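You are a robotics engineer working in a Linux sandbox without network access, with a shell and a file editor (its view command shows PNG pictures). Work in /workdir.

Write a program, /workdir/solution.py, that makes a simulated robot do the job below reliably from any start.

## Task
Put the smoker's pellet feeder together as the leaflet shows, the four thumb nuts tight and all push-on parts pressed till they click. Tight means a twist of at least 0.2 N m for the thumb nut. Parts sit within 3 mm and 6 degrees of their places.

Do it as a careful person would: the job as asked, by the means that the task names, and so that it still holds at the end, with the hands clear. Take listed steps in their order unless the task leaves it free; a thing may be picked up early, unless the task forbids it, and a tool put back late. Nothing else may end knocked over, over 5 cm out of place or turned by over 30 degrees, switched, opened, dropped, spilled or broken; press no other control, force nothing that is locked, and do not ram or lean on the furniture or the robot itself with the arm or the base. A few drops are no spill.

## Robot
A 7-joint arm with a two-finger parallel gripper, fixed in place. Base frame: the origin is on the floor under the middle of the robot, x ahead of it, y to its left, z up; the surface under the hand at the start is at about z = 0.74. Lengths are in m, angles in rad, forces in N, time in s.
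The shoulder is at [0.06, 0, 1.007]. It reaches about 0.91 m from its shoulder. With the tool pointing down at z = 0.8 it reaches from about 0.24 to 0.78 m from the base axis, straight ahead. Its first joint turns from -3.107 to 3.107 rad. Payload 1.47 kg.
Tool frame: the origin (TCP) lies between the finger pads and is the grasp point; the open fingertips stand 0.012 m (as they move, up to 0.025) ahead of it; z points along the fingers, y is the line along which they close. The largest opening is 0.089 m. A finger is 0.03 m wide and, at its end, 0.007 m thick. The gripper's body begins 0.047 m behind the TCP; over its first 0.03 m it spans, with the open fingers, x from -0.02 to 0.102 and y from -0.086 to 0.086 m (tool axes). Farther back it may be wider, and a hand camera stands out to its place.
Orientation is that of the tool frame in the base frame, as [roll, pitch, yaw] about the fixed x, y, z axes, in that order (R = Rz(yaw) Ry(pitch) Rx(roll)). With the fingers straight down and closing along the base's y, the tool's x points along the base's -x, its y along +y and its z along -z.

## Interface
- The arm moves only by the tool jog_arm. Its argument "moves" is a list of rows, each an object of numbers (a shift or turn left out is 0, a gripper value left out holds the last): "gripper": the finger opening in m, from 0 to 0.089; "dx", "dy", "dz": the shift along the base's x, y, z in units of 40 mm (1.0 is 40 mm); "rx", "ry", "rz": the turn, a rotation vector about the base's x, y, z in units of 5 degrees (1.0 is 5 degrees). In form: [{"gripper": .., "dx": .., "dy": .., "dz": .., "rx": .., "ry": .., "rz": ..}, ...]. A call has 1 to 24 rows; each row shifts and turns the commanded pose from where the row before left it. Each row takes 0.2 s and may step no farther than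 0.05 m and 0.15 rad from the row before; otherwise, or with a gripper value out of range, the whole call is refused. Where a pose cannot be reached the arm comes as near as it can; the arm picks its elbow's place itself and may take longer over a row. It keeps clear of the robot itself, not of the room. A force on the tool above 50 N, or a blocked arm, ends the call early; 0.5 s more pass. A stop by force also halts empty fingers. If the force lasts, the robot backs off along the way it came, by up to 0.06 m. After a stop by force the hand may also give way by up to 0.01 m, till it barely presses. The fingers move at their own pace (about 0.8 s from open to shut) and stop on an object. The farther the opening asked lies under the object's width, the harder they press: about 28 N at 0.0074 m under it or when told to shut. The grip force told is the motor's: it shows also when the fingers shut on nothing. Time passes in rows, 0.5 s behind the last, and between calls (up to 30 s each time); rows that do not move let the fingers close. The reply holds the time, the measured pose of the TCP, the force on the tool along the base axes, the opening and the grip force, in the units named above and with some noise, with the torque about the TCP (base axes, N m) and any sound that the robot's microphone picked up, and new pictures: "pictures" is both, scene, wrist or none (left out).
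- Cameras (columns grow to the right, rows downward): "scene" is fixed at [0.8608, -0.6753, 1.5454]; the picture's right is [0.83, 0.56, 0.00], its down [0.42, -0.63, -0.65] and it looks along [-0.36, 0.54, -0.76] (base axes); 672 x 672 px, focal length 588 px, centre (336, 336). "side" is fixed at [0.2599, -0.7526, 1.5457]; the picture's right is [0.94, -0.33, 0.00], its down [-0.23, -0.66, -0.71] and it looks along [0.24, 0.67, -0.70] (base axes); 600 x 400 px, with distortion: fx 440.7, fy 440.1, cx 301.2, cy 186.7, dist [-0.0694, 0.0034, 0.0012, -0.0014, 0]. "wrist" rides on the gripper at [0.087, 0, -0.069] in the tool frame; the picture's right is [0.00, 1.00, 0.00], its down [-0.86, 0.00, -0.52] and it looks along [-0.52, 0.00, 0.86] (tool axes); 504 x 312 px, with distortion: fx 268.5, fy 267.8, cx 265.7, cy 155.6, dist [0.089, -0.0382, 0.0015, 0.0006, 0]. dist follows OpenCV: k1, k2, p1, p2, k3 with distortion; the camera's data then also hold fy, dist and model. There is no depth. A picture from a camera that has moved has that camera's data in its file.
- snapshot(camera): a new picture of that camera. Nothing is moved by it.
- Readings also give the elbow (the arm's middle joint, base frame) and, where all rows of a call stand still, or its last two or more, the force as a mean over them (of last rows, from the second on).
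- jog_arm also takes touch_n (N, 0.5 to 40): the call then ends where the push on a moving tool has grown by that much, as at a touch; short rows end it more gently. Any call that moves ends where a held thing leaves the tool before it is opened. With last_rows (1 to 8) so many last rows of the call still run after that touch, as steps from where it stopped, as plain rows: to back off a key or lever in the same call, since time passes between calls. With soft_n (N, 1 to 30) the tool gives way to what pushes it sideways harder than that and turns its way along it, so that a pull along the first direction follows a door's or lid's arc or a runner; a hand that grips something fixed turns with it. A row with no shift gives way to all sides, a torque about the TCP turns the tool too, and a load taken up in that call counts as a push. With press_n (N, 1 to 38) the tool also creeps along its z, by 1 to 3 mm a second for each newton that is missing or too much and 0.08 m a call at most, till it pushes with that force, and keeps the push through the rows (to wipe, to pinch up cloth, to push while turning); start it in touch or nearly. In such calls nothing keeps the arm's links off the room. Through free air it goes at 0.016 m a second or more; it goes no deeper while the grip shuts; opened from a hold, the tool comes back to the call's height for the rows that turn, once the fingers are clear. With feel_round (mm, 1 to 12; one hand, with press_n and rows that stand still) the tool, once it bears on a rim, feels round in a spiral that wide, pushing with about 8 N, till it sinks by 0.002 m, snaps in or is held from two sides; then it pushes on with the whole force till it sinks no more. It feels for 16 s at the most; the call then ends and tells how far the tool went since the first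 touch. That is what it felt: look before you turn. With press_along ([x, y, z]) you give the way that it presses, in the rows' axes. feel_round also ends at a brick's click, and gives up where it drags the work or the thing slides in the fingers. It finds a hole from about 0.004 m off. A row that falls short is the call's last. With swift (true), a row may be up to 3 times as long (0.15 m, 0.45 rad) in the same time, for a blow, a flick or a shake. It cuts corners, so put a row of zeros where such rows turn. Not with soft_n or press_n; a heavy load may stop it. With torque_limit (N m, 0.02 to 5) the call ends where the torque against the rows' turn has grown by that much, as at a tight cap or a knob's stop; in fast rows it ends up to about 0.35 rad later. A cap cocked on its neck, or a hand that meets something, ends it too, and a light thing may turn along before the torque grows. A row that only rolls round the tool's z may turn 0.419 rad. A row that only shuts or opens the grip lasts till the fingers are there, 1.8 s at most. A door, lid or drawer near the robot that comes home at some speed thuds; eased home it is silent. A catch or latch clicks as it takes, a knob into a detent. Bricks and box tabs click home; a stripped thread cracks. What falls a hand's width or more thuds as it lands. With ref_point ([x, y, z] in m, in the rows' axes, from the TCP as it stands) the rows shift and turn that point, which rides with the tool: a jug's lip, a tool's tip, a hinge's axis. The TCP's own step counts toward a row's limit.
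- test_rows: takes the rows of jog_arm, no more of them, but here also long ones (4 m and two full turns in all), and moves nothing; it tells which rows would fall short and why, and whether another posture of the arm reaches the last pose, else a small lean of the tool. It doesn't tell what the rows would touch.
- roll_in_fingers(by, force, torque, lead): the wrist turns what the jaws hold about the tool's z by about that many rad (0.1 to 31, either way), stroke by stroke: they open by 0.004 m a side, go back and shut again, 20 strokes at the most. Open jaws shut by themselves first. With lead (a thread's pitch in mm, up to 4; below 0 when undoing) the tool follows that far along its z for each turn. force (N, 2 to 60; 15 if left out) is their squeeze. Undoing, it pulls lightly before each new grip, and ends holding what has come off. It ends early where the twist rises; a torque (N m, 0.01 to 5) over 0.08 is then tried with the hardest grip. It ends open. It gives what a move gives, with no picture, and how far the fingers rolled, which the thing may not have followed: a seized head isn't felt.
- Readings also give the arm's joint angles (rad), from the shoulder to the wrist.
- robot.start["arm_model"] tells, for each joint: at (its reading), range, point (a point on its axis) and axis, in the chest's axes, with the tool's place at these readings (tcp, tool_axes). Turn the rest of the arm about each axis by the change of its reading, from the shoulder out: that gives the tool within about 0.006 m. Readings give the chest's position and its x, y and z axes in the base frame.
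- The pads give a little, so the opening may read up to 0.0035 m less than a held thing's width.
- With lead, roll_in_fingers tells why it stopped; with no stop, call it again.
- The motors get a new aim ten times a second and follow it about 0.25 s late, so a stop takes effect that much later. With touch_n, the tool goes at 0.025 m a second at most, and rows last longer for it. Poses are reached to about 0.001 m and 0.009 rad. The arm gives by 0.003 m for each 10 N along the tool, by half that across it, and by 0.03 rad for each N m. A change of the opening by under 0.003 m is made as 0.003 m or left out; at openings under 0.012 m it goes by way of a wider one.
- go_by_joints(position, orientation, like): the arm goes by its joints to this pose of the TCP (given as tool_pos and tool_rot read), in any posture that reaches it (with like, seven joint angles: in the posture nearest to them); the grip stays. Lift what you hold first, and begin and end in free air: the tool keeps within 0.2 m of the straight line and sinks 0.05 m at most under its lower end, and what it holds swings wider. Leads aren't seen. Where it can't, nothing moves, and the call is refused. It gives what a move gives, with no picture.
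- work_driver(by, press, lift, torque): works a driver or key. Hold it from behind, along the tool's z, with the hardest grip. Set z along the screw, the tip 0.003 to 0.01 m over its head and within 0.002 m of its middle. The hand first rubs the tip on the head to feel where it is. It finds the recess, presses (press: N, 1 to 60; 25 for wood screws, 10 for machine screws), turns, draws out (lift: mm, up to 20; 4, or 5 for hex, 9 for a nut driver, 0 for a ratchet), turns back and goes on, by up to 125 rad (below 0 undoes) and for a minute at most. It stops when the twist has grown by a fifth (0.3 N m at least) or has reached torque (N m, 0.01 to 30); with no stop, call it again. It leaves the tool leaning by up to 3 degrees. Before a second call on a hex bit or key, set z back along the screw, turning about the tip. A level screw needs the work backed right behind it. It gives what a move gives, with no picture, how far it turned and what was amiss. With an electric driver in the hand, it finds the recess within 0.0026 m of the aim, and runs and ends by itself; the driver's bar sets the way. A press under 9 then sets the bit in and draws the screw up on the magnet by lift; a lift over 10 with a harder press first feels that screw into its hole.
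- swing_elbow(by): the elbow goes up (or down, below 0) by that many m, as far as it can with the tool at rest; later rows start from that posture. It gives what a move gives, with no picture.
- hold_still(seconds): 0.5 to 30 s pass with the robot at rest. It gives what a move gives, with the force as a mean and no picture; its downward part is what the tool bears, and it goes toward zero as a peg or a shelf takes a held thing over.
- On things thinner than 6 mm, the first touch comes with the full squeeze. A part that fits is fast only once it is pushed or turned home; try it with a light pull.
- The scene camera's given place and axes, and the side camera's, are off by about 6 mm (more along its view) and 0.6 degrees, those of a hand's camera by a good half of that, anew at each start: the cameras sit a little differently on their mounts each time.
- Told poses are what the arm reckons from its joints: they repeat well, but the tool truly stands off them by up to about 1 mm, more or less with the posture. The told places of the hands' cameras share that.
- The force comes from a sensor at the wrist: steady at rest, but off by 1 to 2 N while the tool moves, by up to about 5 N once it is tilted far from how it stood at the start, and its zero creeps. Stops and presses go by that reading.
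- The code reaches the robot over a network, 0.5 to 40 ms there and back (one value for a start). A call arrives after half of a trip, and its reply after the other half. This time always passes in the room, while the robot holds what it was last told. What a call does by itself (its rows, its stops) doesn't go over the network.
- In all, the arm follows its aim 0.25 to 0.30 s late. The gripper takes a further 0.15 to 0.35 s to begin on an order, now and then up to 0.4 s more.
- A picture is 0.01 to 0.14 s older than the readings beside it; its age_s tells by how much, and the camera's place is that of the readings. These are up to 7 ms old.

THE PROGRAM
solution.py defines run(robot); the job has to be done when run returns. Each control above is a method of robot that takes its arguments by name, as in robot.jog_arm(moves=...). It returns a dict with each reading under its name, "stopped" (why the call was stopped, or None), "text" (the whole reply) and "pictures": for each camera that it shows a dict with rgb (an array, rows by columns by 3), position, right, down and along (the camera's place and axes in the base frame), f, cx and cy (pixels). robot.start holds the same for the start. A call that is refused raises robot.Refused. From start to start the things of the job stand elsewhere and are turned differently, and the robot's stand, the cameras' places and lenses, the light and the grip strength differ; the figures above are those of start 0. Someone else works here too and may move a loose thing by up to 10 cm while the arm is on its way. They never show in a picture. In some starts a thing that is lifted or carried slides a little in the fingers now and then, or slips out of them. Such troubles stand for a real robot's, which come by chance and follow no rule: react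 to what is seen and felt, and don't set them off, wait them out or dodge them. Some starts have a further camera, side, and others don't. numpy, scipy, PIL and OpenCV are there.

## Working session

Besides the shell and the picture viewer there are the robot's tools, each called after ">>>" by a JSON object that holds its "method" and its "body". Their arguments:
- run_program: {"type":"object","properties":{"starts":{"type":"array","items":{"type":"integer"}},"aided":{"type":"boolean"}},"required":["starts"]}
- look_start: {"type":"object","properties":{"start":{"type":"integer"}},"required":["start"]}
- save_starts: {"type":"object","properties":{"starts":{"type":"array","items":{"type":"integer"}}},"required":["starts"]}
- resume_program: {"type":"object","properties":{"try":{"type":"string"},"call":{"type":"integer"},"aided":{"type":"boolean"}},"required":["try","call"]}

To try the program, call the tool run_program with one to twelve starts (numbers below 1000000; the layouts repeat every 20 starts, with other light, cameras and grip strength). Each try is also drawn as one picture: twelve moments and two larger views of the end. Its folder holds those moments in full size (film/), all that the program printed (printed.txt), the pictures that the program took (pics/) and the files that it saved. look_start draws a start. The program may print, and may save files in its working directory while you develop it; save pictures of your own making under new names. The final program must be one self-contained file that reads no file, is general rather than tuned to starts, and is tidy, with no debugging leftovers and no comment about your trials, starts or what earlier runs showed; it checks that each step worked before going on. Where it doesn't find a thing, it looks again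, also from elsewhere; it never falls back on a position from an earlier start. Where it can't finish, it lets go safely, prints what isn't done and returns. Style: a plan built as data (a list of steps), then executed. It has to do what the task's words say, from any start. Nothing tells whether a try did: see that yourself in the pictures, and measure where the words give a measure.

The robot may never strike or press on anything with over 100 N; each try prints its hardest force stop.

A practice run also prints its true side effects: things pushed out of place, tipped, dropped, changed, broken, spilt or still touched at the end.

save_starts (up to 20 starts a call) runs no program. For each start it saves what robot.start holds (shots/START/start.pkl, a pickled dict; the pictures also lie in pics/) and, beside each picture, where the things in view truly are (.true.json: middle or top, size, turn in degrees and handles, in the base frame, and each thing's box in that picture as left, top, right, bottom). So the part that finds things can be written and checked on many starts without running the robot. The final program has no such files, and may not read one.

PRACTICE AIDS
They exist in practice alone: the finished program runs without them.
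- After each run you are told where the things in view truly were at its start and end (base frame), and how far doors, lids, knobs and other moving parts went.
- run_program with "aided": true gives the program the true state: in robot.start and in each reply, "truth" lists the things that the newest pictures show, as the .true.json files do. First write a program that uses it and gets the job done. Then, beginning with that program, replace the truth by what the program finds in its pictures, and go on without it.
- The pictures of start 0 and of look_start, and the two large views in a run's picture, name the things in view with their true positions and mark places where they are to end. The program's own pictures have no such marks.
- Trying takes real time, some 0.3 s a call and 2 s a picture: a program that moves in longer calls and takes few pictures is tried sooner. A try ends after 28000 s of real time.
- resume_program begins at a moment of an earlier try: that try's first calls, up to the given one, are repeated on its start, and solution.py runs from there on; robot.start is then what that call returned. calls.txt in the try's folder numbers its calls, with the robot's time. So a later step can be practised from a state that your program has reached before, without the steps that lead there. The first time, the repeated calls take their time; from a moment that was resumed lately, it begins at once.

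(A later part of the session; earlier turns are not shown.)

```bash
cd /workdir; cat src/e_planning.py src/f_arm.py
```

```text
# ---------------------------------------------------------------- planning moves

SHOULDER = np.array([60.0, 0.0, 1007.0])
REACH = 636             # greatest stretch that is planned with
DOWN = pose(turn=(0, 180, 0))
TILTS = (0, -10, 10, -17, 17, -25, 25, -35, 35, -45, 45, -55, 55)
ROOM_TO_TAKE, ROOM_TO_LEAVE = 14, 9     # how much wider than a part the fingers open


def hand_pose(at, yaw, tilt=0):
    """Fingers down, turned by yaw, and tilted about the line along which they close."""
    return pose(at) @ spin(yaw) @ pose(turn=(0, -tilt, 0)) @ DOWN


def backed(tool, by):
    return tool @ pose((0, 0, -by))


def stretch(tool):
    """The distance that upper arm and forearm have to span for this pose."""
    wrist = backed(tool, 247)[:3, 3] - SHOULDER
    along = wrist @ tool[:3, 2]
    return np.hypot(along, norm(wrist - along * tool[:3, 2]) - 76)


def within_reach(tool):
    while stretch(tool) > REACH:
        tool = shifted(tool, 3 * unit((SHOULDER - tool[:3, 3]) * (1, 1, 0)))
    return tool


def yaw_and_lean(tool):
    """The yaw as the wrist reaches it without passing its stop, and the lean left over."""
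    M = tool @ DOWN
    middle = heading(tool[:3, 3] - SHOULDER) + 180
    yaw = heading((M[0, 0] + M[1, 1], M[1, 0] - M[0, 1]))
    return middle + (yaw - middle + 180) % 360 - 180, turn_between(np.eye(4), spin(-yaw) @ M)


def wrist_roll(tool):
    return yaw_and_lean(tool)[0] - heading(tool[:3, 3] - SHOULDER) - 180


def looking_at(point, yaw, tilt, distance, mount):
    """The pose of the hand from which its camera looks at a point."""
    tool = hand_pose((0, 0, 0), yaw, tilt)
    return within_reach(shifted(tool, point - apply(tool @ mount, (0, 0, distance))))


def lowest(tool, boxes):
    low, high = boxes
    return tool[2, 3] + np.minimum(low * tool[2, :3], high * tool[2, :3]).sum(1).min()


def clearance(tool, boxes, cloud, enough=25):
    """The least distance between boxes in the tool frame and a cloud of points."""
    low, high = boxes
    points = apply(inv(tool), cloud)
    points = points[((points > low.min(0) - enough) & (points < high.max(0) + enough)).all(1), None]
    gaps = np.maximum(np.maximum(low - points, points - high), 0)
    return np.sqrt((gaps ** 2).sum(2).min(initial=enough ** 2))


def route(start, start_yaw, goal, boxes, cloud, ceiling):
    """Poses that lead across from above the start to above the goal, with the boxes higher
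    than the ceiling and clear of the cloud."""
    (_, lean), (goal_yaw, goal_lean) = yaw_and_lean(start), yaw_and_lean(goal)
    ends = np.r_[start[:3, 3], start_yaw, lean], np.r_[goal[:3, 3], goal_yaw, goal_lean]
    count = 2 + int(max(norm(ends[1][:3] - ends[0][:3]) / 38, abs(goal_yaw - start_yaw) / 7.5))
    line = [pose(p[:3]) @ spin(p[3]) @ pose(turn=p[4:]) @ DOWN for p in np.linspace(*ends, count)]
    for height in ceiling + np.arange(0, 200, 15):
        path = [within_reach(shifted(T, UP * max(0, height - lowest(T, boxes)))) for T in line]
        if all(clearance(T, boxes, cloud) > 12 for T in path):
            break
    return path


@dataclass
class Grasp:
    """A way to take a part, and the pose in which it is then set down."""
    width: float
    hold: np.ndarray        # the part's pose in the tool frame
    goal: np.ndarray
    cost: float = 0.0
    to_seat: bool = True    # else it only turns the part, on the table


def ways_to_take(thing):
    """Poses of the hand on a thing as it rests, each with its grip and tilt."""
    axis, foot = thing.pose[:3, 2], thing.foot
    for tilt, grip in itertools.product(TILTS, thing.kind.grips):
        if grip.across is not None:
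            across = (thing.pose @ spin(grip.across))[:3, 0]
            yaws = heading(across) + np.array([90, -90]) if abs(across[2]) < 0.3 else ()
        elif abs(axis[2]) > 0.99:
            yaws = range(0, 360, 15)
        else:
            yaws = heading(axis) + np.array([0, 180])
        at = apply(thing.pose, grip.at)
        # A tilted pad reaches down with one corner, so that corner is moved toward the part.
        sine, cosine = np.sin(np.radians(tilt)), np.cos(np.radians(tilt))
        past = (min(grip.depth, at[2] - foot - 2) - 15 * (1 - abs(sine)) * abs(sine)) / cosine
        offset = pose((-15 * sine, 0, past - fingertip(grip.width)))
        for yaw in yaws:
            yield hand_pose(at, yaw, tilt) @ offset, grip, tilt


def awkwardness(tool, opening, cloud, table, way_out):
    """How little a pose of the open hand is to be wished for; infinite if it won't do."""
    lean, roll = angle_between(tool[:3, 2], -UP), abs(wrist_roll(tool))
    boxes, far = hand_boxes(opening), max(stretch(tool), stretch(shifted(tool, 30 * UP)))
    if lean > 56 or roll > 170 - lean or far > REACH or lowest(tool, boxes) < table + 1:
        return np.inf
    room = min(clearance(shifted(tool, way_out * k), boxes, cloud) for k in (2, 20, 45))
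    return 40 / room + lean / 10 + roll / 90 + max(0, far - 615) / 5 if room > 2.5 else np.inf


def plan_grasp(thing, goals, others, table):
    """The best way to take the thing to one of the goals, or None."""
    cloud, own = cloud_of(others), cloud_of([thing])
    here, there = (cloud[norm(cloud - p, axis=1) < 250] for p in (thing.middle, goals[0][:3, 3]))
    best, leaving = Grasp(0, None, None, np.inf), {}
    for tool, grip, tilt in ways_to_take(thing):
        cost, opening = grip.cost + 4 * bool(tilt) + abs(tilt) / 3, grip.width + ROOM_TO_TAKE
        if cost + 3 > best.cost or clearance(tool, hand_boxes(opening), own) < 0.5:
            continue
        cost += awkwardness(tool, opening, here, table, -tool[:3, 2])
        hold = inv(tool) @ thing.pose
        for goal in goals if cost < best.cost else ():
            end = goal @ inv(hold)
            key = tuple(np.round(end, 2).flat)
            if key not in leaving:
                leaving[key] = awkwardness(end, grip.width + ROOM_TO_LEAVE, there, table, UP)
            total = cost + leaving[key] + abs(wrist_roll(end) - wrist_roll(tool)) / 90
            if total < best.cost:
                best = Grasp(grip.width, hold, goal, total)
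    return best if best.width else None


def free_spot(thing, others, table):
    """A place on the table, near the thing and easy to reach, with room all round."""
    cloud = cloud_of(others)[::5, :2]

    def drawback(spot):
        room = norm(cloud - spot[:2], axis=1).min() - thing.shape.radius
        return norm(spot - thing.middle) + 20 * max(0, 110 - room)

    return min((apply(spin(angle), (far, 0, table)) for far in range(400, 661, 20)
                for angle in range(-48, 49, 3)), key=drawback)
# ---------------------------------------------------------------- the arm

HOME = np.array([540.0, 0.0, 1100.0])       # high over everything
AT_EASE = [0, 0.2, 0, 1.4, 0, 1.5, 0]       # joint angles, rad


class Trouble(Exception):
    """Something didn't go as planned; the step may be tried again."""


class Slip(Trouble):
    """The part has left the fingers."""


class Blocked(Trouble):
    """The hand can't get at the part."""


def row(shift=(0, 0, 0), turn=(0, 0, 0)):
    values = np.r_[np.asarray(shift) / 40, np.asarray(turn) / 5].tolist()
    return dict(zip(("dx", "dy", "dz", "rx", "ry", "rz"), values))


def fingers(opening):
    return {"gripper": min(opening, 89) / 1000}


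class Arm:
    """The robot's moves, with its readings and the pose that it was last told to take."""

    def __init__(self, robot):
        self.robot, self.clicks, self.holding = robot, 0, False
        self.cramped = False    # whether a joint has come near its stop
        self.read(robot.start)
        self.aim = self.pose

    def read(self, reply):
        self.reply, self.stopped = reply, reply.get("stopped")
        turn = Rotation.from_euler("xyz", reply["tool_rot"]).as_rotvec(degrees=True)
        self.pose = pose(np.array(reply["tool_pos"]) * 1000, turn)
        self.opening, self.twist = reply["gripper_width"] * 1000, reply["wrist_torque"][2]
        self.clicks += any(sound in str(reply.get("heard")) for sound in ("snap", "click"))
        self.short = any("out of reach" in name for name in reply)
        self.cramped |= self.short or abs(reply["joint angles"][0]) > 2.4

    def call(self, control, **arguments):
        """Makes one move; tells whether it ran to its end."""
        try:
            self.read(control(**arguments))
        except self.robot.Refused as refusal:
            self.aim = self.pose
            raise Trouble(f"a move was refused: {refusal}") from refusal
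        if self.stopped or self.short:
            self.aim = self.pose
        if self.holding and (self.opening < 3 or "left the tool" in str(self.stopped)):
            self.holding = False
            raise Slip("it slipped out of the fingers")
        return not (self.stopped or self.short)

    @property
    def yaw(self):
        """The hand's yaw, counted on as the last joint stands."""
        yaw = yaw_and_lean(self.pose)[0]
        by_joint = heading(self.pose[:3, 3] - SHOULDER) + 180 - np.degrees(
            self.reply["joint angles"][6])
        return yaw + 360 * round((by_joint - yaw) / 360)

    def jog(self, rows, **options):
        return all(self.call(self.robot.jog_arm, moves=rows[first:first + 24], **options)
                   for first in range(0, len(rows), 24))

    def rows_to(self, target, step):
        shift, turn = target[:3, 3] - self.aim[:3, 3], turn_between(self.aim, target)
        count = int(max(norm(shift) / step, norm(turn) / 8.4)) + 1
        self.aim = target
        return [row(shift / count, turn / count)] * count

    def move(self, *path, step=45, settle=0, opening=None):
        """Goes through free air along a path of poses; past the first, the fingers take up
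        the opening. Tells whether it got to the end."""
        rows = self.rows_to(path[0], step)
        rest = [r for target in path[1:] for r in self.rows_to(target, step)] + [row()] * settle
        arrived = self.jog(rows + [{**r, **fingers(opening)} if opening else r for r in rest])
        if self.stopped:
            raise Trouble("the arm was stopped on its way")
        if norm(self.pose[:3, 3] - self.aim[:3, 3]) > (2 if settle else 12):
            self.jog([row()] * 2)
            if norm(self.pose[:3, 3] - self.aim[:3, 3]) > 2:
                self.aim = self.pose
        return arrived

    def unwind(self):
        """Rises, and goes by the joints to a posture in which none is near its stop."""
        self.move(within_reach(shifted(self.aim, (HOME[2] - self.aim[2, 3]) * UP)), settle=2)
        home = spin(180 - self.yaw) @ self.aim
        home = within_reach(shifted(home, HOME - home[:3, 3]))
        self.call(self.robot.go_by_joints, position=(home[:3, 3] / 1000).tolist(), like=AT_EASE,
                  orientation=Rotation.from_matrix(home[:3, :3]).as_euler("xyz").tolist())
        self.aim, self.cramped = self.pose, False

    def align(self, target, tip=(0, 0, 0), within=0.5):
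        """Brings the hand to a pose, most exactly so at the point tip of the tool frame."""
        self.move(target, step=15, settle=2)
        for _ in range(3):
            at = apply(self.pose, tip)
            off, turn = apply(target, tip) - at, turn_between(self.pose, target)
            if norm(off[:2]) < within and abs(off[2]) < 1.2 and norm(turn) < 0.8:
                break
            self.move(shifted(turned(self.aim, 0.6 * turn * (norm(turn) >= 0.8), at), 0.6 * off),
                      step=15, settle=2)
        if norm(self.pose[:3, 3] - target[:3, 3]) > 3:
            raise Trouble("the arm doesn't get there")

    def feel(self, by, force, step=2.0):
        """Moves slowly until it pushes with this force; tells whether it came to that."""
        self.jog(self.rows_to(shifted(self.aim, by), step), touch_n=force)
        return bool(self.stopped)

    def push(self, force, travel):
        """Pushes down. The arm would give way outward, so it is steered a little inward."""
        inward = unit((SHOULDER - self.aim[:3, 3]) * (1, 1, 0))
        give = 0.7 * force
        return self.feel(0.17 * give * inward - (give + travel) * UP, force, step=1.5)

    def feel_round(self):
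        """Seeks the hole under the held part, and then eases off."""
        self.jog([row()] * 4, press_n=8, feel_round=3, press_along=[0, 0, -1])
        self.aim = self.pose
        self.feel(-8 * UP, 3)

    def open(self, opening):
        self.holding = False
        self.jog([fingers(opening)])

    def shut(self):
        self.jog([fingers(0)])
        self.holding = self.opening > 3

    def can_turn(self, by):
        return "every row is in reach" in self.robot.test_rows(moves=[row(turn=by * UP)])["text"]

    def picture(self):
        return self.robot.snapshot(camera="wrist")["pictures"]["wrist"]["rgb"]
```

```bash
cd /workdir; sed -n 1,290p src/g_job.py
```

```text
# ---------------------------------------------------------------- the job

TABLE = 740.0           # about; it is measured at the housing
FOUND = 0.5             # least score of a thing that counts as seen
IN_PLACE = 0.38         # least likeness of the housing's edges where it is taken to be
SURVEY = [(720, a) for a in (-42, -21, 0, 21, 42)] + [(480, a) for a in (50, 25, 0, -25, -50)]
SEARCH_ORDER = (MOTOR, COVER, COWL, *[NUT] * 4, GUARD, CLIP, GRATE, THROAT, POT, AUGER, CAP, FAN,
                IGNITER)
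HOLDER = pose((0, 60, 12))      # the igniter's place on the board
PITCH = 1.0             # of the studs' thread
TIGHT = 0.2             # N m
ATTEMPTS = 10           # for each step


@dataclass
class Step:
    kind: Kind
    seat: np.ndarray = None     # its place in the housing's frame; None to set it aside
    on: Kind = None             # the part that takes it
    lead: float = 0.0           # how far above its seat it stands if it misses its hole
    snug: float = 0.0           # how far above its seat it stands before it is pressed or screwed
    finish: str = "rest"


PLAN = [
    Step(POT, pose((-128, 0, 9)), HOUSING, 7),
    Step(IGNITER, pose((-152, 54, 13)), HOUSING, 30, 1.5, "click"),
    Step(GRATE, pose((-128, 0, 12)), POT, 39),
    Step(AUGER, pose((-5.7, 0, 72), (0, 90, 0)), HOUSING, 11),
    Step(CAP, pose((52, 0, 78)), HOUSING, 7, 1, "click"),
    Step(COVER, pose((-18, 0, 68)), HOUSING, 16),
    Step(NUT, pose((-58, -36, 70)), HOUSING, 13.5, 6.6, "screw"),
    Step(NUT, pose((-58, 36, 70)), HOUSING, 13.5, 6.6, "screw"),
    Step(MOTOR, pose((128, 0, 9)), HOUSING, 16.5),
    Step(NUT, pose((128, -58, 12.5)), HOUSING, 13, 6.6, "screw"),
    Step(NUT, pose((128, 58, 12.5)), HOUSING, 13, 6.6, "screw"),
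    Step(CLIP, pose((80.5, 0, 63.7)), MOTOR, 13.5, 3, "click"),
    Step(FAN, pose((128, 0, 120.5)), MOTOR, 14, 2.5, "click"),
    Step(COWL, pose((128, 0, 117)), MOTOR, 18, 1.5, "click"),
    Step(THROAT, pose((14, 0, 95)), COVER, 11),
    Step(GUARD, pose((14, 0, 131)), THROAT, 16),
]


class Job:
    def __init__(self, robot):
        self.arm = Arm(robot)
        self.camera = Camera(robot.start["pictures"]["wrist"], self.arm.pose)
        self.table = TABLE
        self.assembly = []      # the housing, then the parts fitted so far
        self.fixtures = []      # leaflet, board and cradle
        self.loose = []         # parts that wait on the table
        self.part = None        # the part in work, where it last rested
        self.grasp = None       # how the hand holds it

    def things(self, but=None):
        """All that is known, except the part in work."""
        return [t for t in self.assembly + self.fixtures + self.loose if t is not but]

    def goals(self, step):
        """The poses that the part may have in its seat."""
        every = 3 if step.kind is AUGER else step.kind.period or 15
        turns = range(0, 360, every) if step.on else ()
        return [self.assembly[0].pose @ step.seat @ spin(turn) for turn in turns]

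    def nearest_goal(self, step):
        return min(self.goals(step), key=lambda goal: norm(turn_between(goal, self.part.pose)))

    def in_seat(self, step):
        seat = self.nearest_goal(step)
        off = self.part.pose[:3, 3] - seat[:3, 3]
        turn = norm(turn_between(seat, nearest_alike(self.part, seat)))
        return norm(off[:2]) < 2.5 and off[2] < step.snug + 3 and turn < 5

    # ---- getting about and looking

    def look(self):
        return View(self.camera, self.arm.picture(), self.arm.pose, self.arm.opening)

    def travel(self, goal, opening=None):
        """Goes up and across to above the goal, over everything that stands loose."""
        arm, things = self.arm, self.things()
        boxes = hand_boxes(max(arm.opening, opening or 0))
        if arm.holding:
            points = apply(self.grasp.hold, self.part.shape.points)
            boxes = np.concatenate([boxes, [[points.min(0)], [points.max(0)]]], axis=1)
        elif self.part:
            things.append(self.part)
        ceiling = max([self.table + 60] + [t.top for t in self.loose]) + 15
        for _ in range(2):
            if arm.cramped:
                arm.unwind()
            path = route(arm.aim, arm.yaw, goal, boxes, cloud_of(things), ceiling)
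            if arm.move(*path, settle=2, opening=opening) and not arm.cramped:
                break

    def view_from(self, tool):
        self.travel(tool, opening=89)
        return self.look()

    def view_down(self, place, distance=380):
        yaw = heading(place - SHOULDER) + 180
        return self.view_from(looking_at(place, yaw, -31, distance, self.camera.mount))

    def survey(self, aside):
        """Views of the whole table, from places that are turned aside by this angle."""
        base = pose(SHOULDER * (1, 1, 0))
        return [self.view_down(apply(base @ spin(angle + aside), (far, 0, self.table)))
                for far, angle in SURVEY]

    def find_everything(self):
        for aside in (0, 10, -10):
            views = self.survey(aside)
            self.camera.table_tone = np.median([v.tone[::4, ::4] for v in views], axis=(0, 1, 2))
            housing = best_of(hunt(Thing(HOUSING, pose(TABLE * UP)), views, [], 2))
            if housing and housing.score > FOUND:
                break
        else:
            raise Trouble("the housing isn't to be seen")
        self.assembly.append(housing)
        leaflet = best_of(hunt(Thing(LEAFLET, pose(TABLE * UP)), views, [housing], 3))
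        if leaflet and leaflet.score > FOUND:
            self.fixtures.append(leaflet)
        self.calibrate()
        self.find_laid_out(SEARCH_ORDER, views)

    def calibrate(self):
        """Looks at the housing from all round, to learn how the camera truly sits."""
        housing, views = self.assembly[0], []
        housing.place = np.eye(4)
        middle = housing.pose[:3, 3] + 50 * UP
        ahead = heading(middle - SHOULDER)
        for yaw, tilt in ((180, -25), (270, 0), (180, 0), (90, 0), (20, 0)):
            views.append(self.view_from(
                looking_at(middle, ahead + yaw, tilt, 220, self.camera.mount)))
        housing.pose = fit([housing], views, [20, 20, 2, 0, 0, 20], calibrate=True,
                           reaches=(12, 9, 6, 4, 3, 2, 1.5)) @ housing.pose
        self.table = housing.pose[2, 3]

    def as_laid_out(self, kind):
        return Thing(kind, shifted(kind.stand, self.table * UP))

    def find_laid_out(self, kinds, views):
        for kind, group in itertools.groupby(kinds):
            count = len(list(group))
            for thing in hunt(self.as_laid_out(kind), views, self.things(), count + 7)[:count]:
                if thing.score > FOUND - 0.08:
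                    self.loose.append(thing)
                    self.note_holder(thing, views)

    def note_holder(self, thing, views):
        """Notes the cradle that the auger is laid out on, or the board with the igniter."""
        nuts = [nut.middle for nut in self.loose if nut.kind is NUT]
        if thing.kind is AUGER:
            holder = Thing(CRADLE, thing.pose @ inv(AUGER.stand))
        elif thing.kind is IGNITER and nuts:
            yaw = heading(thing.middle - np.mean(nuts, axis=0)) - 90
            guess = Thing(BOARD, pose(thing.pose[:3, 3]) @ spin(yaw) @ inv(HOLDER))
            holder = polish(guess, views, self.things(), reaches=(12, 9, 6, 4, 3, 2, 1.5))
        else:
            return
        self.fixtures = [t for t in self.fixtures if t.kind is not holder.kind] + [holder]

    def move_assembly(self, motion):
        for thing in self.assembly:
            thing.pose = motion @ thing.pose

    def review(self, views):
        """Seeks anew the housing and the waiting parts, if these views should show them and
        don't."""
        housing, gone = self.assembly[0], []
        view, others = max(views, key=lambda v: v.merit(housing.middle)), self.things(but=housing)
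        if view.frames(housing.middle) and likeness(housing, views, others)[0] < IN_PLACE:
            seen = match_near(housing, view, views, self.fixtures + self.loose, 110)
            if seen.score > FOUND - 0.1:
                self.move_assembly(seen.pose @ inv(housing.pose))
        for thing in self.loose:
            others, skin = self.things(but=thing), apply(thing.pose, thing.shape.skin[:60])
            clear = [view for view in views if view.shows(skin, others).mean() > 0.7]
            if clear and polish(thing, clear, others).score < FOUND - 0.1:
                gone.append(thing)
        self.loose = [thing for thing in self.loose if thing not in gone]
        self.find_laid_out([thing.kind for thing in gone], views)

    def ways_to_look(self, failures):
        """Sets of views: first round where the part was last known to be, then everywhere."""
        if self.part and failures % 3:
            last = self.part.middle * (1, 1, 0)
            yield [self.view_down(last + (0, y, self.table), 330) for y in (-70, 70)]
        for aside in (0, 10):
            yield self.survey(aside - failures)

    def search(self, step, failed):
        """Finds the part. Places where attempts have failed count for less."""
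        def promise(thing):
            doubts = sum(norm(thing.middle - place) < 15 for place in failed)
            return thing.score + 0.04 * (thing.plumb - doubts)

        kind = step.kind
        for views in self.ways_to_look(len(failed)):
            self.review(views)
            known = self.things()
            laid_out = hunt(self.as_laid_out(kind), views, known, 6)
            found = laid_out + hunt_fallen(kind, views, known, self.table)
            for seat, rise in itertools.product(self.goals(step)[:1], {0, step.snug, step.lead}):
                guess = Thing(kind, shifted(seat, rise * UP))
                view = max(views, key=lambda v: v.merit(guess.middle))
                if view.frames(guess.middle):
                    found.append(match_loosely(guess, view, views, known, 5))
            best = max((t for t in found if t.score > FOUND), key=promise, default=None)
            if best:
                self.part = best
                if best in laid_out:
                    self.note_holder(best, views)
                return
        raise Trouble("it isn't to be seen")

    # ---- taking a part, and putting it down

    def plan(self, step, others):
        """A grasp that gets the part into its seat, or else one that puts it where there is a
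        better; None if there is neither."""
        part, kind = self.part, step.kind
        if step.on and (part.plumb or kind in (AUGER, IGNITER)):
            grasp = plan_grasp(part, self.goals(step), others, self.table)
            if grasp:
                return grasp
        spot = free_spot(part, others, self.table)
        for rest in sorted(part.shape.rests(kind.period),
                           key=lambda T: angle_between(T[2, :3], kind.stand[2, :3])):
            goals = [pose(spot) @ spin(yaw) @ rest @ spin(turn) for yaw in range(0, 360, 30)
                     for turn in range(0, 360, kind.period or 15)]
            grasp = plan_grasp(part, goals, others, self.table)
            if grasp:
                grasp.to_seat = False
                return grasp

    def seen_in(self, view, reach):
        """The part as this view shows it, within reach of where it is taken to be."""
        part, others = self.part, self.things()
        near, far = polish(part, [view], others), match_near(part, view, [view], others, reach)
        seen = far if far.score > near.score + 0.03 else near
        seen.pose = nearest_alike(seen, part.pose)
        return seen

    def approach(self, step):
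        """Goes to just above the part and follows small shifts of it; returns the grasp, and
        the views on the way."""
        part = self.part
        for _ in range(3):
            grasp, views = self.plan(step, self.things()), []
            if not grasp:
                raise Blocked("the hand can't get at it")
            for back in (100, 50):
                above = within_reach(backed(part.pose @ inv(grasp.hold), back))
                if views:
                    self.arm.move(above, settle=2)
                else:
                    self.travel(above, grasp.width + ROOM_TO_TAKE)
                views.append(self.look())
                seen = self.seen_in(views[-1], 15)
                if seen.score < FOUND - 0.05:
                    raise Trouble("it isn't where it was")
                moved = norm(seen.middle - part.middle), norm(turn_between(seen.pose, part.pose))
                part.pose = seen.pose
                if moved[0] > 4 or moved[1] > 6:
                    break
            else:
                return grasp, views
        raise Trouble("it doesn't stay in its place")

    def take(self, grasp, views):
        arm, part, others = self.arm, self.part, self.things()
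        spread = [3, 3, 0.4, 0, 0, 4] if part.plumb else [3, 3, 2, 3, 3, 4]
        part.pose = fit([part], views, spread, others, (2, 1.5)) @ part.pose
        tool = part.pose @ inv(grasp.hold)
        arm.align(backed(tool, 35), within=0.9)
        if arm.feel(tool[:3, 2] * 35, 5, step=4):
            arm.move(backed(arm.aim, 40), step=15)
            raise Trouble("the fingers met something on their way down")
        arm.jog([row()] * 2)
        arm.shut()
        views.append(self.look())
        part.pose = fit([part], views, spread, others, (2, 1.5)) @ part.pose
        part.pose = polish(part, views[-1:], others, reaches=(3, 2, 1.5)).pose
        grasp.hold, self.grasp = inv(arm.pose) @ part.pose, grasp
        if not -4 < arm.opening - grasp.width < 1.5 or likeness(part, views[-1:], others)[0] < 0.3:
            self.let_go(ROOM_TO_TAKE)
            raise Trouble("the fingers didn't close on it rightly")
```

```bash
cd /workdir; sed -n 290,560p src/g_job.py; cat dev/debug.py dev/drop.py
```

```text
    def lift(self):
        arm = self.arm
        if arm.feel((within_reach(shifted(arm.aim, 30 * UP)) - arm.aim)[:3, 3], 13, step=5):
            self.let_go()
            raise Trouble("it doesn't come free")

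    def held(self):
        return self.part.at(self.arm.pose @ self.grasp.hold)

    def look_holding(self):
        """Takes a view, and corrects the hold if the part has slid between the pads."""
        view, held = self.look(), self.held()

        def merit(thing):
            return likeness(thing, [view])[0]

        slid = held
        for way in (-UP, view.tool[:3, 2]):
            slid = max((held.at(shifted(slid.pose, by * way)) for by in range(-6, 16)), key=merit)
            if held.kind.period:
                slid = max((held.at(turned(slid.pose, by * UP, slid.pose[:3, 3]))
                            for by in range(-9, 10)), key=merit)
        slid.pose = fit([slid], [view], [0, 0, 0.5, 0, 0, bool(held.kind.period)],
                        reaches=(2, 1.5)) @ slid.pose
        swung = slid.at(fit([slid], [view], [3, 0, 3, 0, 5, 0], reaches=(8, 6, 4, 3, 2, 1.5),
                            axes=view.tool[:3, :3]) @ slid.pose)
        for other, margin in ((slid, 0.12), (swung, 0.2)):
            if merit(other) > merit(held) + margin:
                held = other
        self.grasp.hold = inv(view.tool) @ held.pose
        view.carried = [held]
        return view

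    def let_go(self, room=ROOM_TO_LEAVE):
        self.arm.open(self.grasp.width + room)
        self.arm.move(within_reach(backed(self.arm.aim, 45)), step=15, settle=2)

    def put_down(self, goal):
        """Sets the held part down in this pose, outside of the assembly."""
        arm, above = self.arm, shifted(goal, 25 * UP)
        self.lift()
        self.travel(above @ inv(self.grasp.hold))
        self.look_holding()
        arm.align(above @ inv(self.grasp.hold), within=0.9)
        arm.feel(-40 * UP, 4)
        self.part.pose = goal
        self.let_go()

    # ---- fitting a part

    def look_at_seat(self, step, views):
        """Adds a view, corrects by it the pose of what takes the part, and returns the seat."""
        views.append(self.look_holding())
        self.move_assembly(fit(self.assembly, views[-1:], [5, 5, 0, 0, 0, 2], reaches=(6, 4, 2.5)))
        if likeness(self.assembly[0], views[-1:], self.things()[1:])[0] < IN_PLACE:
            raise Trouble("the housing isn't where it was")
        carrier = next(thing for thing in self.assembly if thing.kind is step.on)
        others = self.things(but=carrier)
        carrier.pose = fit([carrier], views, [1, 1, 0, 0, 0, 0.5], others, (2, 1.5)) @ carrier.pose
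        return carrier.pose @ inv(carrier.place) @ self.part.place

    def gap(self, seat):
        return self.held().pose[2, 3] - seat[2, 3]

    def insert(self, step):
        """Carries the held part to its seat and lowers it into that."""
        arm, grasp, views = self.arm, self.grasp, []
        self.part.place = inv(self.assembly[0].pose) @ grasp.goal
        self.lift()
        self.travel(shifted(grasp.goal @ inv(grasp.hold), (step.lead + 30) * UP))
        seat = self.look_at_seat(step, views)
        for _ in range(3):
            arm.move(shifted(seat @ inv(grasp.hold), (step.lead + 7) * UP), step=20, settle=2)
            seat = self.look_at_seat(step, views)
            arm.align(shifted(seat @ inv(grasp.hold), (step.lead + 4) * UP), grasp.hold[:3, 3])
            for force in (3, 8, None, 8):
                if force:
                    arm.push(force, self.gap(seat) + 2)
                else:
                    arm.feel_round()
                if self.gap(seat) < step.snug + 2:
                    self.part.pose = seat
                    return
        raise Trouble("it doesn't go into its seat")

    def rest(self, step):
        self.arm.push(5, 2)
        self.let_go()

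    def click(self, step):
        """Presses the part home in the grip, or else with the shut fingers on its top."""
        arm = self.arm
        if not arm.clicks:
            arm.push(22, step.snug + 2)
        self.let_go()
        if not arm.clicks:
            top = np.r_[self.part.pose[:2, 3], self.part.top + step.snug + 5 + fingertip(0)]
            arm.move(hand_pose(top + 20 * UP, arm.yaw), step=15)
            arm.open(0)
            arm.align(hand_pose(top, arm.yaw))
            arm.feel(-12 * UP, 3)
            for force in (28, 39):
                if not arm.clicks:
                    arm.push(force, step.snug + 2)
            arm.move(shifted(arm.aim, 40 * UP), step=15, settle=2)
        if not arm.clicks:
            raise Trouble("it didn't click")

    def free_swing(self, at, opening):
        """The yaws between which the upright hand can turn at this place."""
        cloud, boxes, yaw, ends = cloud_of(self.things()), hand_boxes(opening), self.arm.yaw, []
        for more in (-2, 2):
            turn = 0
            while abs(turn) < 90 and clearance(hand_pose(at, yaw + turn + more), boxes, cloud) > 2.6:
                turn += more
            while abs(turn) > 6 and not self.arm.can_turn(turn):
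                turn -= 3 * more
            ends.append(yaw + turn)
        if ends[1] - ends[0] < 15:
            raise Trouble("the hand has no room to turn it")
        return ends

    def screw(self, step):
        """Runs the nut down stroke by stroke, then turns on until its twist is high enough."""
        arm, grip = self.arm, step.kind.grips[0]
        seat_height = (self.assembly[0].pose @ step.seat)[2, 3]
        at = np.r_[self.part.pose[:2, 3],
                   seat_height + grip.at[2] + fingertip(grip.width) - grip.depth]
        opening = grip.width + 7
        arm.open(opening)
        arm.move(hand_pose(at, arm.yaw), step=15, settle=2)
        low, high = self.free_swing(at, opening)
        arm.align(hand_pose(at, low))

        count = int((high - low) / 23) + 1
        turn, strokes = (high - low) / count * UP, 24 // (2 * count + 3)
        stroke = [fingers(opening), *count * [row(turn=turn)],
                  fingers(0), *count * [row(turn=-turn)], row()]
        for _ in range(int((step.snug / PITCH + 3) * 360 / (high - low) / strokes) + 1):
            arm.jog(strokes * stroke, torque_limit=0.15)
            if arm.opening < grip.width - 4 or norm(arm.pose[:2, 3] - at[:2]) > 3:
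                self.let_go()
                raise Trouble("the hand doesn't turn it truly")
            if arm.stopped:
                break
        twist = 0
        for margin in (0.06, 0.06, 0.04, 0.02):
            if twist < TIGHT + margin:
                twist = max(twist, self.twist_on(at, low, min(high, low + 45), opening))
        self.let_go()
        if twist < TIGHT + 0.02:
            raise Trouble("the nut doesn't come tight")

    def twist_on(self, at, low, high, opening):
        """Takes a new grip and turns in small steps; returns the highest twist that it felt."""
        arm, twist = self.arm, 0
        arm.open(opening)
        arm.align(hand_pose(at, high))
        unloaded = arm.twist
        arm.jog([fingers(0)])
        while arm.yaw > low + 2 and twist < TIGHT + 0.07:
            arm.move(turned(arm.aim, -3 * UP, at), settle=1)
            twist = max(twist, arm.twist - unloaded)
        return twist

    def confirm(self, step):
        """Checks in a picture that the part sits in its seat. One that has clicked or come
        tight has been felt to."""
        seen = self.seen_in(self.look(), 3)
        if (seen.score > FOUND - 0.1 and norm(seen.middle - self.part.middle) < 2.5
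                and norm(turn_between(seen.pose, self.part.pose)) < 5):
            self.part.pose = seen.pose
        elif step.finish == "rest":
            raise Trouble("it isn't seen to sit in its seat")

    # ---- carrying out a step

    def attempt(self, step):
        """Tells whether the step is done, and the part not only put down for a new grasp."""
        grasp, views = self.approach(step)
        seated = step.on and self.in_seat(step)
        if seated and step.finish == "rest":
            return True
        self.take(grasp, views)
        if not grasp.to_seat:
            self.put_down(grasp.goal)
            return not step.on
        if not seated:
            self.insert(step)
        getattr(self, step.finish)(step)
        self.confirm(step)
        return True

    def make_room(self, step):
        """Sets aside a waiting part that keeps the hand from the one in work."""
        part = self.part
        for other in sorted(self.loose, key=lambda thing: norm(thing.middle - part.middle))[:3]:
            if self.plan(step, self.things(but=other)):
                self.loose = [other, part] + [thing for thing in self.loose if thing is not other]
                try:
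                    self.do(Step(other.kind))
                finally:
                    self.part, self.loose = part, [t for t in self.loose if t is not part]
                return

    def do(self, step):
        """Fits one part. After a trouble it looks where the part is, and goes on from there."""
        arm, trouble, failed = self.arm, None, []
        self.part = next((thing for thing in self.loose if thing.kind is step.kind), None)
        self.loose = [thing for thing in self.loose if thing is not self.part]
        for _ in range(ATTEMPTS):
            try:
                if arm.holding:
                    self.put_down(self.part.pose)
                if isinstance(trouble, Blocked) and step.on:
                    self.make_room(step)
                if trouble or not self.part:
                    self.search(step, failed)
                trouble, arm.clicks = None, 0
                if self.attempt(step):
                    break
            except Trouble as error:
                trouble = error
                if isinstance(error, Slip):
                    self.part.pose = self.held().pose
                if self.part:
                    failed.append(self.part.middle)
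        else:
            raise trouble or Trouble("it can't be turned the right way up")
        if step.on:
            self.part.place = inv(self.assembly[0].pose) @ self.nearest_goal(step)
        (self.assembly if step.on else self.loose).append(self.part)
        self.part = None

    def withdraw(self):
        """Puts back what the hand still holds, and raises the hand."""
        for _ in range(3):
            try:
                if self.arm.holding:
                    self.put_down(self.part.pose)
                return self.arm.move(within_reach(shifted(self.arm.aim, 80 * UP)), settle=2)
            except Trouble as trouble:
                print(f"while withdrawing: {trouble}")


def run(robot):
    job, to_do = Job(robot), list(PLAN)
    try:
        job.find_everything()
        while to_do:
            job.do(to_do[0])
            print(f"{to_do.pop(0).kind.name}: fitted")
    except Trouble as trouble:
        print(f"{to_do[0].kind.name}: {trouble}")
        print("not done:", ", ".join(step.kind.name for step in to_do))
    job.withdraw()


# ================================================================ development log
import pickle as _pk, time as _tm, os as _os
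np.set_printoptions(suppress=True, precision=2, linewidth=200)
_log = open("log.txt", "w"); _n = [0, 0]; _job = [None]
def L(*a): _print(*a, file=_log, flush=True)
_print = print
def _wrap(cls, name, after=None, before=None):
    f = getattr(cls, name)
    def g(self, *a, **k):
        if before: before(self, *a, **k)
        r = f(self, *a, **k)
        if after: after(self, r, *a, **k)
        return r
    setattr(cls, name, g)
_SKIP = ('t','tool_pos','tool_rot','ft_force','wrist_torque','gripper_width','grip_force','joint angles','elbow','chest position','chest axes','pictures','truth','text','stopped','mean force',"joints allow a turn about the tool's z of",'arm_model')
def _read(s, r, rep):
    _n[1] += 1
    L('   #%d' % (_n[1] - 1), rep['t'], s.pose[:3, 3].round(1), 'y%.1f l%.1f' % (yaw_and_lean(s.pose)[0], angle_between(s.pose[:3, 2], -UP)), 'F', rep['ft_force'], 'Mz', s.twist, 'w%.1f' % s.opening, 'g%.0f' % rep['grip_force'], 'j%.1f,%.1f,%.1f' % tuple(rep['joint angles'][:3]),
      (s.stopped or '').replace('stopped in row ', 'S').replace(': the force on the tool changed by as much as', ' touch')[:70], {k: v for k, v in rep.items() if k not in _SKIP and not k.startswith('stopped in')} or '')
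_wrap(Arm, 'read', _read)
for _m in ('feel', 'feel_round', 'open', 'shut', 'unwind'):
    _wrap(Arm, _m, before=lambda s, *a, _m=_m, **k: L('  ', _m, *[x for x in a if np.size(x) < 4]))
def _turn(s, r, by): _n[1] += 1; L('   can_turn', by, r)
_wrap(Arm, 'can_turn', _turn)
_truth = [None]
def _picture(s):
    rep = s.robot.snapshot(camera="wrist"); _truth[0] = rep.get('truth')
    if rep.get('heard'): L('   heard in snapshot', rep['heard'])
    return rep["pictures"]["wrist"]["rgb"]
Arm.picture = _picture
def _st(T): return (T.kind.name, T.pose, T.score, T.place)
def _look(s, v):
    _n[0] += 1; _n[1] += 1
    tr = s.part and _truth[0] and [t for t in _truth[0] if t['name'] == s.part.kind.name]
    at = s.part and (s.held() if s.arm.holding and s.grasp else s.part).middle
    tr = tr and min(tr, key=lambda t: norm(np.array(t['centre']) * 1e3 - at))
    L('  look', _n[0], 'call', _n[1] - 1, *(['truth', np.array(tr['centre']) * 1e3, tr['yaw']] if tr else []))
    _pk.dump(dict(rgb=v.rgb.astype(np.uint8), tool=v.tool, opening=v.opening, camera=vars(s.camera), table=s.table, t=s.arm.reply['t'], truth=_truth[0],
                  assembly=[_st(t) for t in s.assembly], fixtures=[_st(t) for t in s.fixtures], loose=[_st(t) for t in s.loose],
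                  part=s.part and _st(s.part), grasp=s.grasp and vars(s.grasp), holding=s.arm.holding), open('v%03d.pkl' % _n[0], 'wb'))
_wrap(Job, 'look', _look)
def _d(T): return '%s %s y%.1f t%.1f s%.2f' % (T.kind.name, T.pose[:3, 3].round(1), heading(T.pose[:3, 0]), lean_of(T.pose), T.score)
_wrap(Job, 'find_everything', lambda s, r: [L('found', _d(t)) for t in s.things()])
_wrap(Job, 'do', before=lambda s, step: L('STEP', step.kind.name, 'cpu %.0f' % _tm.process_time(), 't', s.arm.reply['t']))
_wrap(Job, 'search', lambda s, r, *a: L(' SEARCH ->', _d(s.part)), lambda s, *a: (L(' search'), s.arm.robot.snapshot(camera='scene'), _n.__setitem__(1, _n[1] + 1)))
_wrap(Job, 'approach', lambda s, r, *a: L(' approach', _d(s.part), 'cost %.1f' % r[0].cost, r[0].to_seat))
_wrap(Job, 'take', lambda s, r, *a: L(' took', _d(s.part), 'hold', s.grasp.hold[:3, 3]))
_h = [None]
def _slide(s, r):
    c = s.grasp.hold @ inv(_h[0]); m = apply(_h[0], s.part.shape.middle)
    if norm(c - np.eye(4)) > 1e-6: L(' SLIDE', apply(c, m) - m, turn_between(np.eye(4), c))
_wrap(Job, 'look_holding', _slide, lambda s: _h.__setitem__(0, s.grasp.hold))
_wrap(Job, 'look_at_seat', lambda s, r, *a: L(' seat', r[:3, 3], 'housing', s.assembly[0].pose[:3, 3], '%.2f' % heading(s.assembly[0].pose[:3, 0])))
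_wrap(Job, 'gap', lambda s, r, seat: L(' gap %.1f' % r, 'off', (s.held().pose[:2, 3] - seat[:2, 3])))
_wrap(Job, 'free_swing', lambda s, r, *a: L(' swing', np.array(r)))
_wrap(Job, 'twist_on', lambda s, r, *a: L(' TWIST %.2f' % r))
_wrap(Job, 'put_down', before=lambda s, g: L(' PUT DOWN', g[:3, 3], lean_of(g)))
_wrap(Job, 'confirm', lambda s, r, *a: L(' confirmed', _d(s.part)))
_wrap(Job, 'seen_in', lambda s, r, *a: L(' seen', _d(r)))
_wrap(Job, 'make_room', before=lambda s, *a: L(' MAKE ROOM'))
_init = Trouble.__init__
def _tinit(s, *a): L('TROUBLE', *a); _print('trouble at call', _n[1], *a); _init(s, *a)
Trouble.__init__ = _tinit
def print(*a, **k):
    L('SAY', *a)
    if 'fitted' not in str(a[0]): _print(*a, **k)


# ================================================================ development: drops on purpose, to practise picking up again
_rng = np.random.default_rng(); _drop = dict(todo=False, armed=False)
_pick = set(_rng.choice(16, 6, replace=False)); L('DROPS', sorted(_pick))
Job.screw = lambda s, step: s.let_go()
_do = Job.do
def _do2(s, step):
    k = next((i for i, p in enumerate(PLAN) if p is step), None)
    _drop['todo'] = k in _pick
    if _drop['todo']:
        L('BEFORE'); _drop['over'] = s.view_down(s.assembly[0].pose[:3, 3] + 50 * UP, 330).tool
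    try:
        _do(s, step)
    except Trouble as t:
        L('TROUBLE GAVE UP', t); _drop['lost'] = _drop.get('lost', 0) + 1
        s.arm.robot.snapshot(camera='scene'); _n[1] += 1
        if step.kind in (POT, COVER, MOTOR, THROAT) or _drop['lost'] > 2: raise
        s.withdraw(); s.part = None
Job.do = _do2
_insert = Job.insert
def _insert2(s, step):
    _drop['armed'], _drop['todo'] = _drop['todo'], False
    try: _insert(s, step)
    except Slip:
        if _drop.pop('fell', 0):
            part = s.part; s.arm.holding = False; L('AFTER'); s.view_from(_drop['over'])
        raise
Job.insert = _insert2
_jog = Arm.jog
def _jog2(s, rows, **o):
    if _drop['armed'] and not o and len(rows) > 4:
        _drop['armed'] = False; _drop['fell'] = 1
        k = int(_rng.uniform(0.15, 0.85) * (len(rows) - 3)); w = s.opening
        rows = rows[:k] + [{**r, **fingers(w + 7)} for r in rows[k:k + 4]]
        L('DROP at row', k); s.holding = False; _jog(s, rows); s.aim = s.pose; L('TROUBLE dropped on purpose')
        raise Slip("it slipped out of the fingers")
    return _jog(s, rows, **o)
Arm.jog = _jog2
```

```bash
cd /workdir; cat dev/t17.py dev/t18.py dev/t14.py dev/t12.py dev/tl.py dev/r; ls runs | tail -30
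```

```text
from t14 import *
def case(run,name,b,a):
    L=open(f'/workdir/runs/{run}/log.txt').read().split('\n'); i=next(k for k,l in enumerate(L) if l.startswith('  look %d '%a))
    S=snaps(run,[b,a,a+1,a+2]); s=S[1]; tr=None; close=[]
    for l in L[i:]:
        if l.startswith('  look'):
            if int(l.split()[1])>a+2: close.append(int(l.split()[1]))
        if l.startswith(('TROUBLE',' approach')): break
    return S,close
if __name__=='__main__':
  D=drops()[int(sys.argv[1])::int(sys.argv[2])]; res=[]
  for run,name,b,a in D:
    S,close=case(run,name,b,a); s=S[1]; V=[x.view for x in S[1:]]; V[0].compare(S[0].view,s.table+30); kind=ALL[name]; t0=time.time()
    tr=[(np.array(t['centre'])*1e3,t['yaw']) for x in S[1:] for t in x.d['truth'] if t['name']==name]
    tr=[t for t in tr if all(norm(o.middle-t[0])>15 for o in s.things if o.kind is kind)]
    F=sorted(hunt_fallen(kind,V,s.things,s.table),key=lambda t:-t.score); t1=time.time()
    err=lambda t: min([norm(t.middle-c) for c,_ in tr],default=-1)
    out='%s %s v%d %s| %s %.0fs'%(run[9:],name.split()[-1],a,tr and tr[0][0],' '.join('%.2f/%.0f'%(t.score,err(t)) for t in F),t1-t0)
    if F:
        W=V+[snap(run,n,s.cam).view for n in close[-2:]]; W=[v for v in W if v.frames(F[0].middle)][-3:]
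        t=identify(F[0],W,s.things,s.table); out+=' -> t%.0f z%.0f s%.2f e%.0f %.0fs'%(lean_of(t.pose),t.foot,t.score,err(t),time.time()-t1)
        im=zoom(W[-1],[t],px=200,others=s.things); cv2.putText(im,run[9:]+' v%d'%a,(4,14),0,0.5,(255,255,0),1); cv2.imwrite('/tmp/id_%02d_%03d.png'%(int(run[9:]),a),im)
    print(out,flush=True)
from t17 import *
import core
D=drops()[int(sys.argv[1])::2]; res=[]
for run,name,b,a in D:
    S,close=case(run,name,b,a); s=S[1]; V=[x.view for x in S[1:]]; V[0].compare(S[0].view,s.table+30); kind=ALL[name]; t0=time.time()
    tr=[(np.array(t['centre'])*1e3,t['yaw']) for x in S[1:] for t in x.d['truth'] if t['name']==name]
    tr=[t for t in tr if all(norm(o.middle-t[0])>15 for o in s.things if o.kind is kind)]
    F=sorted(hunt_fallen(kind,V,s.things,s.table),key=lambda t:-t.score); err=lambda t: min([norm(t.middle-c) for c,_ in tr],default=-1)
    print(run[9:],name.split()[-1],a,' '.join('%.2f/%.0f/c%.1f'%(t.score,err(t),V[0].change_at(t)) for t in F[:3]),'%.0fs'%(time.time()-t0),flush=True)
    good=[t for t in F if err(t)<32]
    if good:
        W=V+[snap(run,n,s.cam).view for n in close[-2:]]; W=[v for v in W if v.frames(good[0].middle)][-3:]
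        identify(good[0],W,s.things,s.table); found,nl=core.FOUND_
        res.append((run[9:],name,a,[(t.score,sum(len(v.outline(t,s.things)[0]) for v in W),lean_of(t.pose),heading(t.pose[:3,2]),t.foot-s.table,k<nl) for k,t in enumerate(found)]))
        pickle.dump(res,open('/tmp/rank%s.pkl'%sys.argv[1],'wb'))
from tl import *
import re,sys
def drops():
    out=[]
    for d in sorted(glob.glob('/workdir/runs/021_start*'),key=lambda d:int(d.split('start')[1])):
        L=open(d+'/log.txt').read().split('\n'); run=d.split('/')[-1]; pend=None
        for i,l in enumerate(L):
            if l in('BEFORE','AFTER'): pend=l
            if l.startswith('STEP'): name=l[5:].split(' cpu')[0]
            if l.startswith('  look') and pend:
                n=int(l.split()[1])
                if pend=='BEFORE': b=n
                else: out.append((run,name,b,n))
                pend=None
    return out
def change(a,b):
    px=np.stack(np.meshgrid(np.arange(504),np.arange(312)),-1)
    m=a.project(b.on_level(px,770)).astype(np.float32)
    t=cv2.remap(a.tone,m,None,cv2.INTER_LINEAR,borderMode=cv2.BORDER_REPLICATE)
    k=np.ones((3,3)); d=np.maximum(np.maximum(b.tone-cv2.dilate(t,k),cv2.erode(t,k)-b.tone),0)
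    return norm(d/(0.25,0.08,0.1),axis=2)
if __name__=='__main__':
    ims=[]
    for run,name,b,a in drops():
        if (run.split('start')[1],name.split()[-1]) not in [('2','igniter'),('2','cap'),('14','igniter'),('3','igniter'),('9','auger'),('8','fan')]: continue
        A,B=snap(run,b).view,snap(run,a).view; print(run,name,b,a,(A.tool[:3,3]-B.tool[:3,3]))
        ims+=[B.rgb[...,::-1].astype(np.uint8)[20:290,80:430],np.uint8(np.clip(change(A,B)*120,0,255))[20:290,80:430,None].repeat(3,2)]
    grid(ims,4)
from tl import *
import sys
def fakejob(s):
    j=Job.__new__(Job); j.assembly,j.fixtures,j.loose,j.table,j.part=s.assembly,s.fixtures,s.loose,s.table,s.part; return j
if __name__=='__main__':
    import re
    s=snap('020_start26',60); j=fakejob(s); print(desc(j.part))
    step=[p for p in PLAN if p.kind is CAP][0]
    t0=time.time(); print(j.plan(step,j.things()),time.time()-t0)
    part=j.part
    for other in sorted(j.loose,key=lambda t:norm(t.middle-part.middle))[:3]:
        t0=time.time(); g=j.plan(step,j.things(but=other)); print(desc(other),g and (g.cost,g.to_seat),time.time()-t0)
        if g:
            j.loose=[part]+[t for t in j.loose if t is not other]; j.part=other
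            t0=time.time(); g=j.plan(Step(other.kind),j.things()); print('  aside',g and (g.cost,g.goal[:3,3],heading(g.goal[:3,0])),time.time()-t0); break
from core import *
import pickle,glob,time
np.set_printoptions(suppress=True,linewidth=200,precision=2)
def toolof(st):
    return pose(np.array(st['tool_pos'])*1e3,Rotation.from_euler('xyz',st['tool_rot']).as_rotvec(degrees=True))
def loadviews(files,cam=None):
    V=[];tr=[]
    for f in files:
        p,st,t=pickle.load(open(f,'rb'))
        if cam is None: cam=Camera(p,toolof(st))
        V.append(View(cam,p['rgb'],toolof(st),st['gripper_width']*1e3)); tr+=t or []
    return V,tr
def draw(view,things,s=2,crop=None,gain=1.3,others=(),hand=False):
    im=cv2.resize(view.rgb[...,::-1].copy(),None,fx=s,fy=s,interpolation=cv2.INTER_CUBIC); im=(255*np.clip(im/255*gain,0,1)**0.75).astype(np.uint8)
    for t in things:
        for u in view.outline(t,[o for o in (*things,*others) if o is not t])[1]:
            cv2.circle(im,tuple(np.round(((u+.5)*s-.5)*16).astype(int).tolist()),9,(0,255,0),-1,cv2.LINE_AA,4)
    if hand:
        m=cv2.resize(view.finger_mask().astype(np.uint8),None,fx=s,fy=s,interpolation=0); cv2.drawContours(im,cv2.findContours(m,cv2.RETR_LIST,1)[0],-1,(255,0,255),1)
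    if crop is not None: im=im[int(crop[1]*s):int(crop[3]*s),int(crop[0]*s):int(crop[2]*s)]
    return im
def zoom(view,things,R=None,px=300,**k):
    t=things[0]; R=R or int(min(150,t.shape.radius*1.2*268/norm(t.middle-view.pose[:3,3])+4))
    u=np.clip(view.project(t.middle),(R,R),(504-R,312-R)).astype(int)
    return cv2.resize(draw(view,things,px/(2*R),(u[0]-R,u[1]-R,u[0]+R,u[1]+R),**k),(px,px))
def grid(ims,cols,out='/tmp/a.png'):
    ims=list(ims)
    while len(ims)%cols: ims.append(np.zeros_like(ims[0]))
    cv2.imwrite(out,np.vstack([np.hstack(ims[i:i+cols]) for i in range(0,len(ims),cols)]))
def yawof(T): return np.degrees(np.arctan2(T[1,0],T[0,0]))
KINDS=[POT,IGNITER,GRATE,AUGER,CAP,COVER,NUT,MOTOR,CLIP,FAN,COWL,THROAT,GUARD]
def truthings(tr,z=740):
    out=[]
    for t in tr:
        k=[k for k in KINDS if k.name==t['name']]
        if not k: continue
        T=pose((t['centre'][0]*1e3,t['centre'][1]*1e3,z),(0,0,t['yaw']))
        if k[0] is MOTOR: T=T@pose((10,0,0))
        T=T@k[0].stand
        if all(o.kind is not k[0] or norm(o.pose[:3,3]-T[:3,3])>5 for o in out): out.append(Thing(k[0],T))
    return out
def calibrated(s):
    V,tr=loadviews([f'../runs/014_start{s}/{k}.pkl' for k in 's0 s1 s2 s3 s4 s5 b0 b1 b2 b3 b4'.split()])
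    h=Thing(HOUSING,pose((570,0,740),(0,0,-90)))
    h.pose=fit([h],V[5:],[20,20,2,0,0,20],reaches=(12,9,6,4,3,2,1.5),calibrate=True)@h.pose
    V[0].camera.table_tone=np.median(np.vstack([v.tone[::4,::4].reshape(-1,3) for v in V[:6]]),0)
    return V,h,truthings(tr,h.pose[2,3])
def cached(s):
    mount,tone,hp,T=pickle.load(open('cal12.pkl','rb'))[s]
    V,tr=loadviews([f'../runs/014_start{s}/{k}.pkl' for k in 's0 s1 s2 s3 s4 s5 b0 b1 b2 b3 b4'.split()])
    V[0].camera.mount=mount; V[0].camera.table_tone=tone
    return V,Thing(HOUSING,hp),truthings(tr,hp[2,3])
ALL={k.name:k for k in KINDS+[HOUSING,LEAFLET,BOARD,CRADLE]}
class Snap: pass
def snap(run,n,cam=None):
    d=pickle.load(open(f'/workdir/runs/{run}/v{n:03d}.pkl','rb')); s=Snap()
    if cam is None: cam=Camera.__new__(Camera); vars(cam).update(d['camera'])
    s.cam=cam; s.view=View(cam,d['rgb'],d['tool'],d['opening']); s.d=d
    mk=lambda t: Thing(ALL[t[0]],*t[1:])
    s.assembly,s.fixtures,s.loose=([mk(t) for t in d[k]] for k in ('assembly','fixtures','loose'))
    s.things=s.assembly+s.fixtures+s.loose; s.table=d['table']
    s.part=d['part'] and mk(d['part'])
    s.held=s.part.at(d['tool']@d['grasp']['hold']) if d['holding'] and s.part and d['grasp'] else None
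    return s
def snaps(run,ns):
    last=snap(run,ns[-1]); return [snap(run,n,last.cam) for n in ns]
def desc(T): return '%s %s y%.1f t%.1f s%.2f' % (T.kind.name, T.pose[:3, 3].round(1), heading(T.pose[:3, 0]), angle_between(T.pose[:3, 2], UP), T.score)
#!/bin/bash
export OMP_NUM_THREADS=1 OPENBLAS_NUM_THREADS=1 PYTHONPATH=/workdir/dev:$PYTHONPATH
cd /workdir/dev; timeout ${T:-550} python3 "$@"
019_start4
019_start5
019_start6
019_start7
019_start8
019_start9
020_start12
020_start13
020_start14
020_start15
020_start16
020_start17
020_start18
020_start19
020_start24
020_start26
020_start27
020_start28
021_start0
021_start1
021_start13
021_start14
021_start16
021_start2
021_start26
021_start27
021_start3
021_start5
021_start8
021_start9
```

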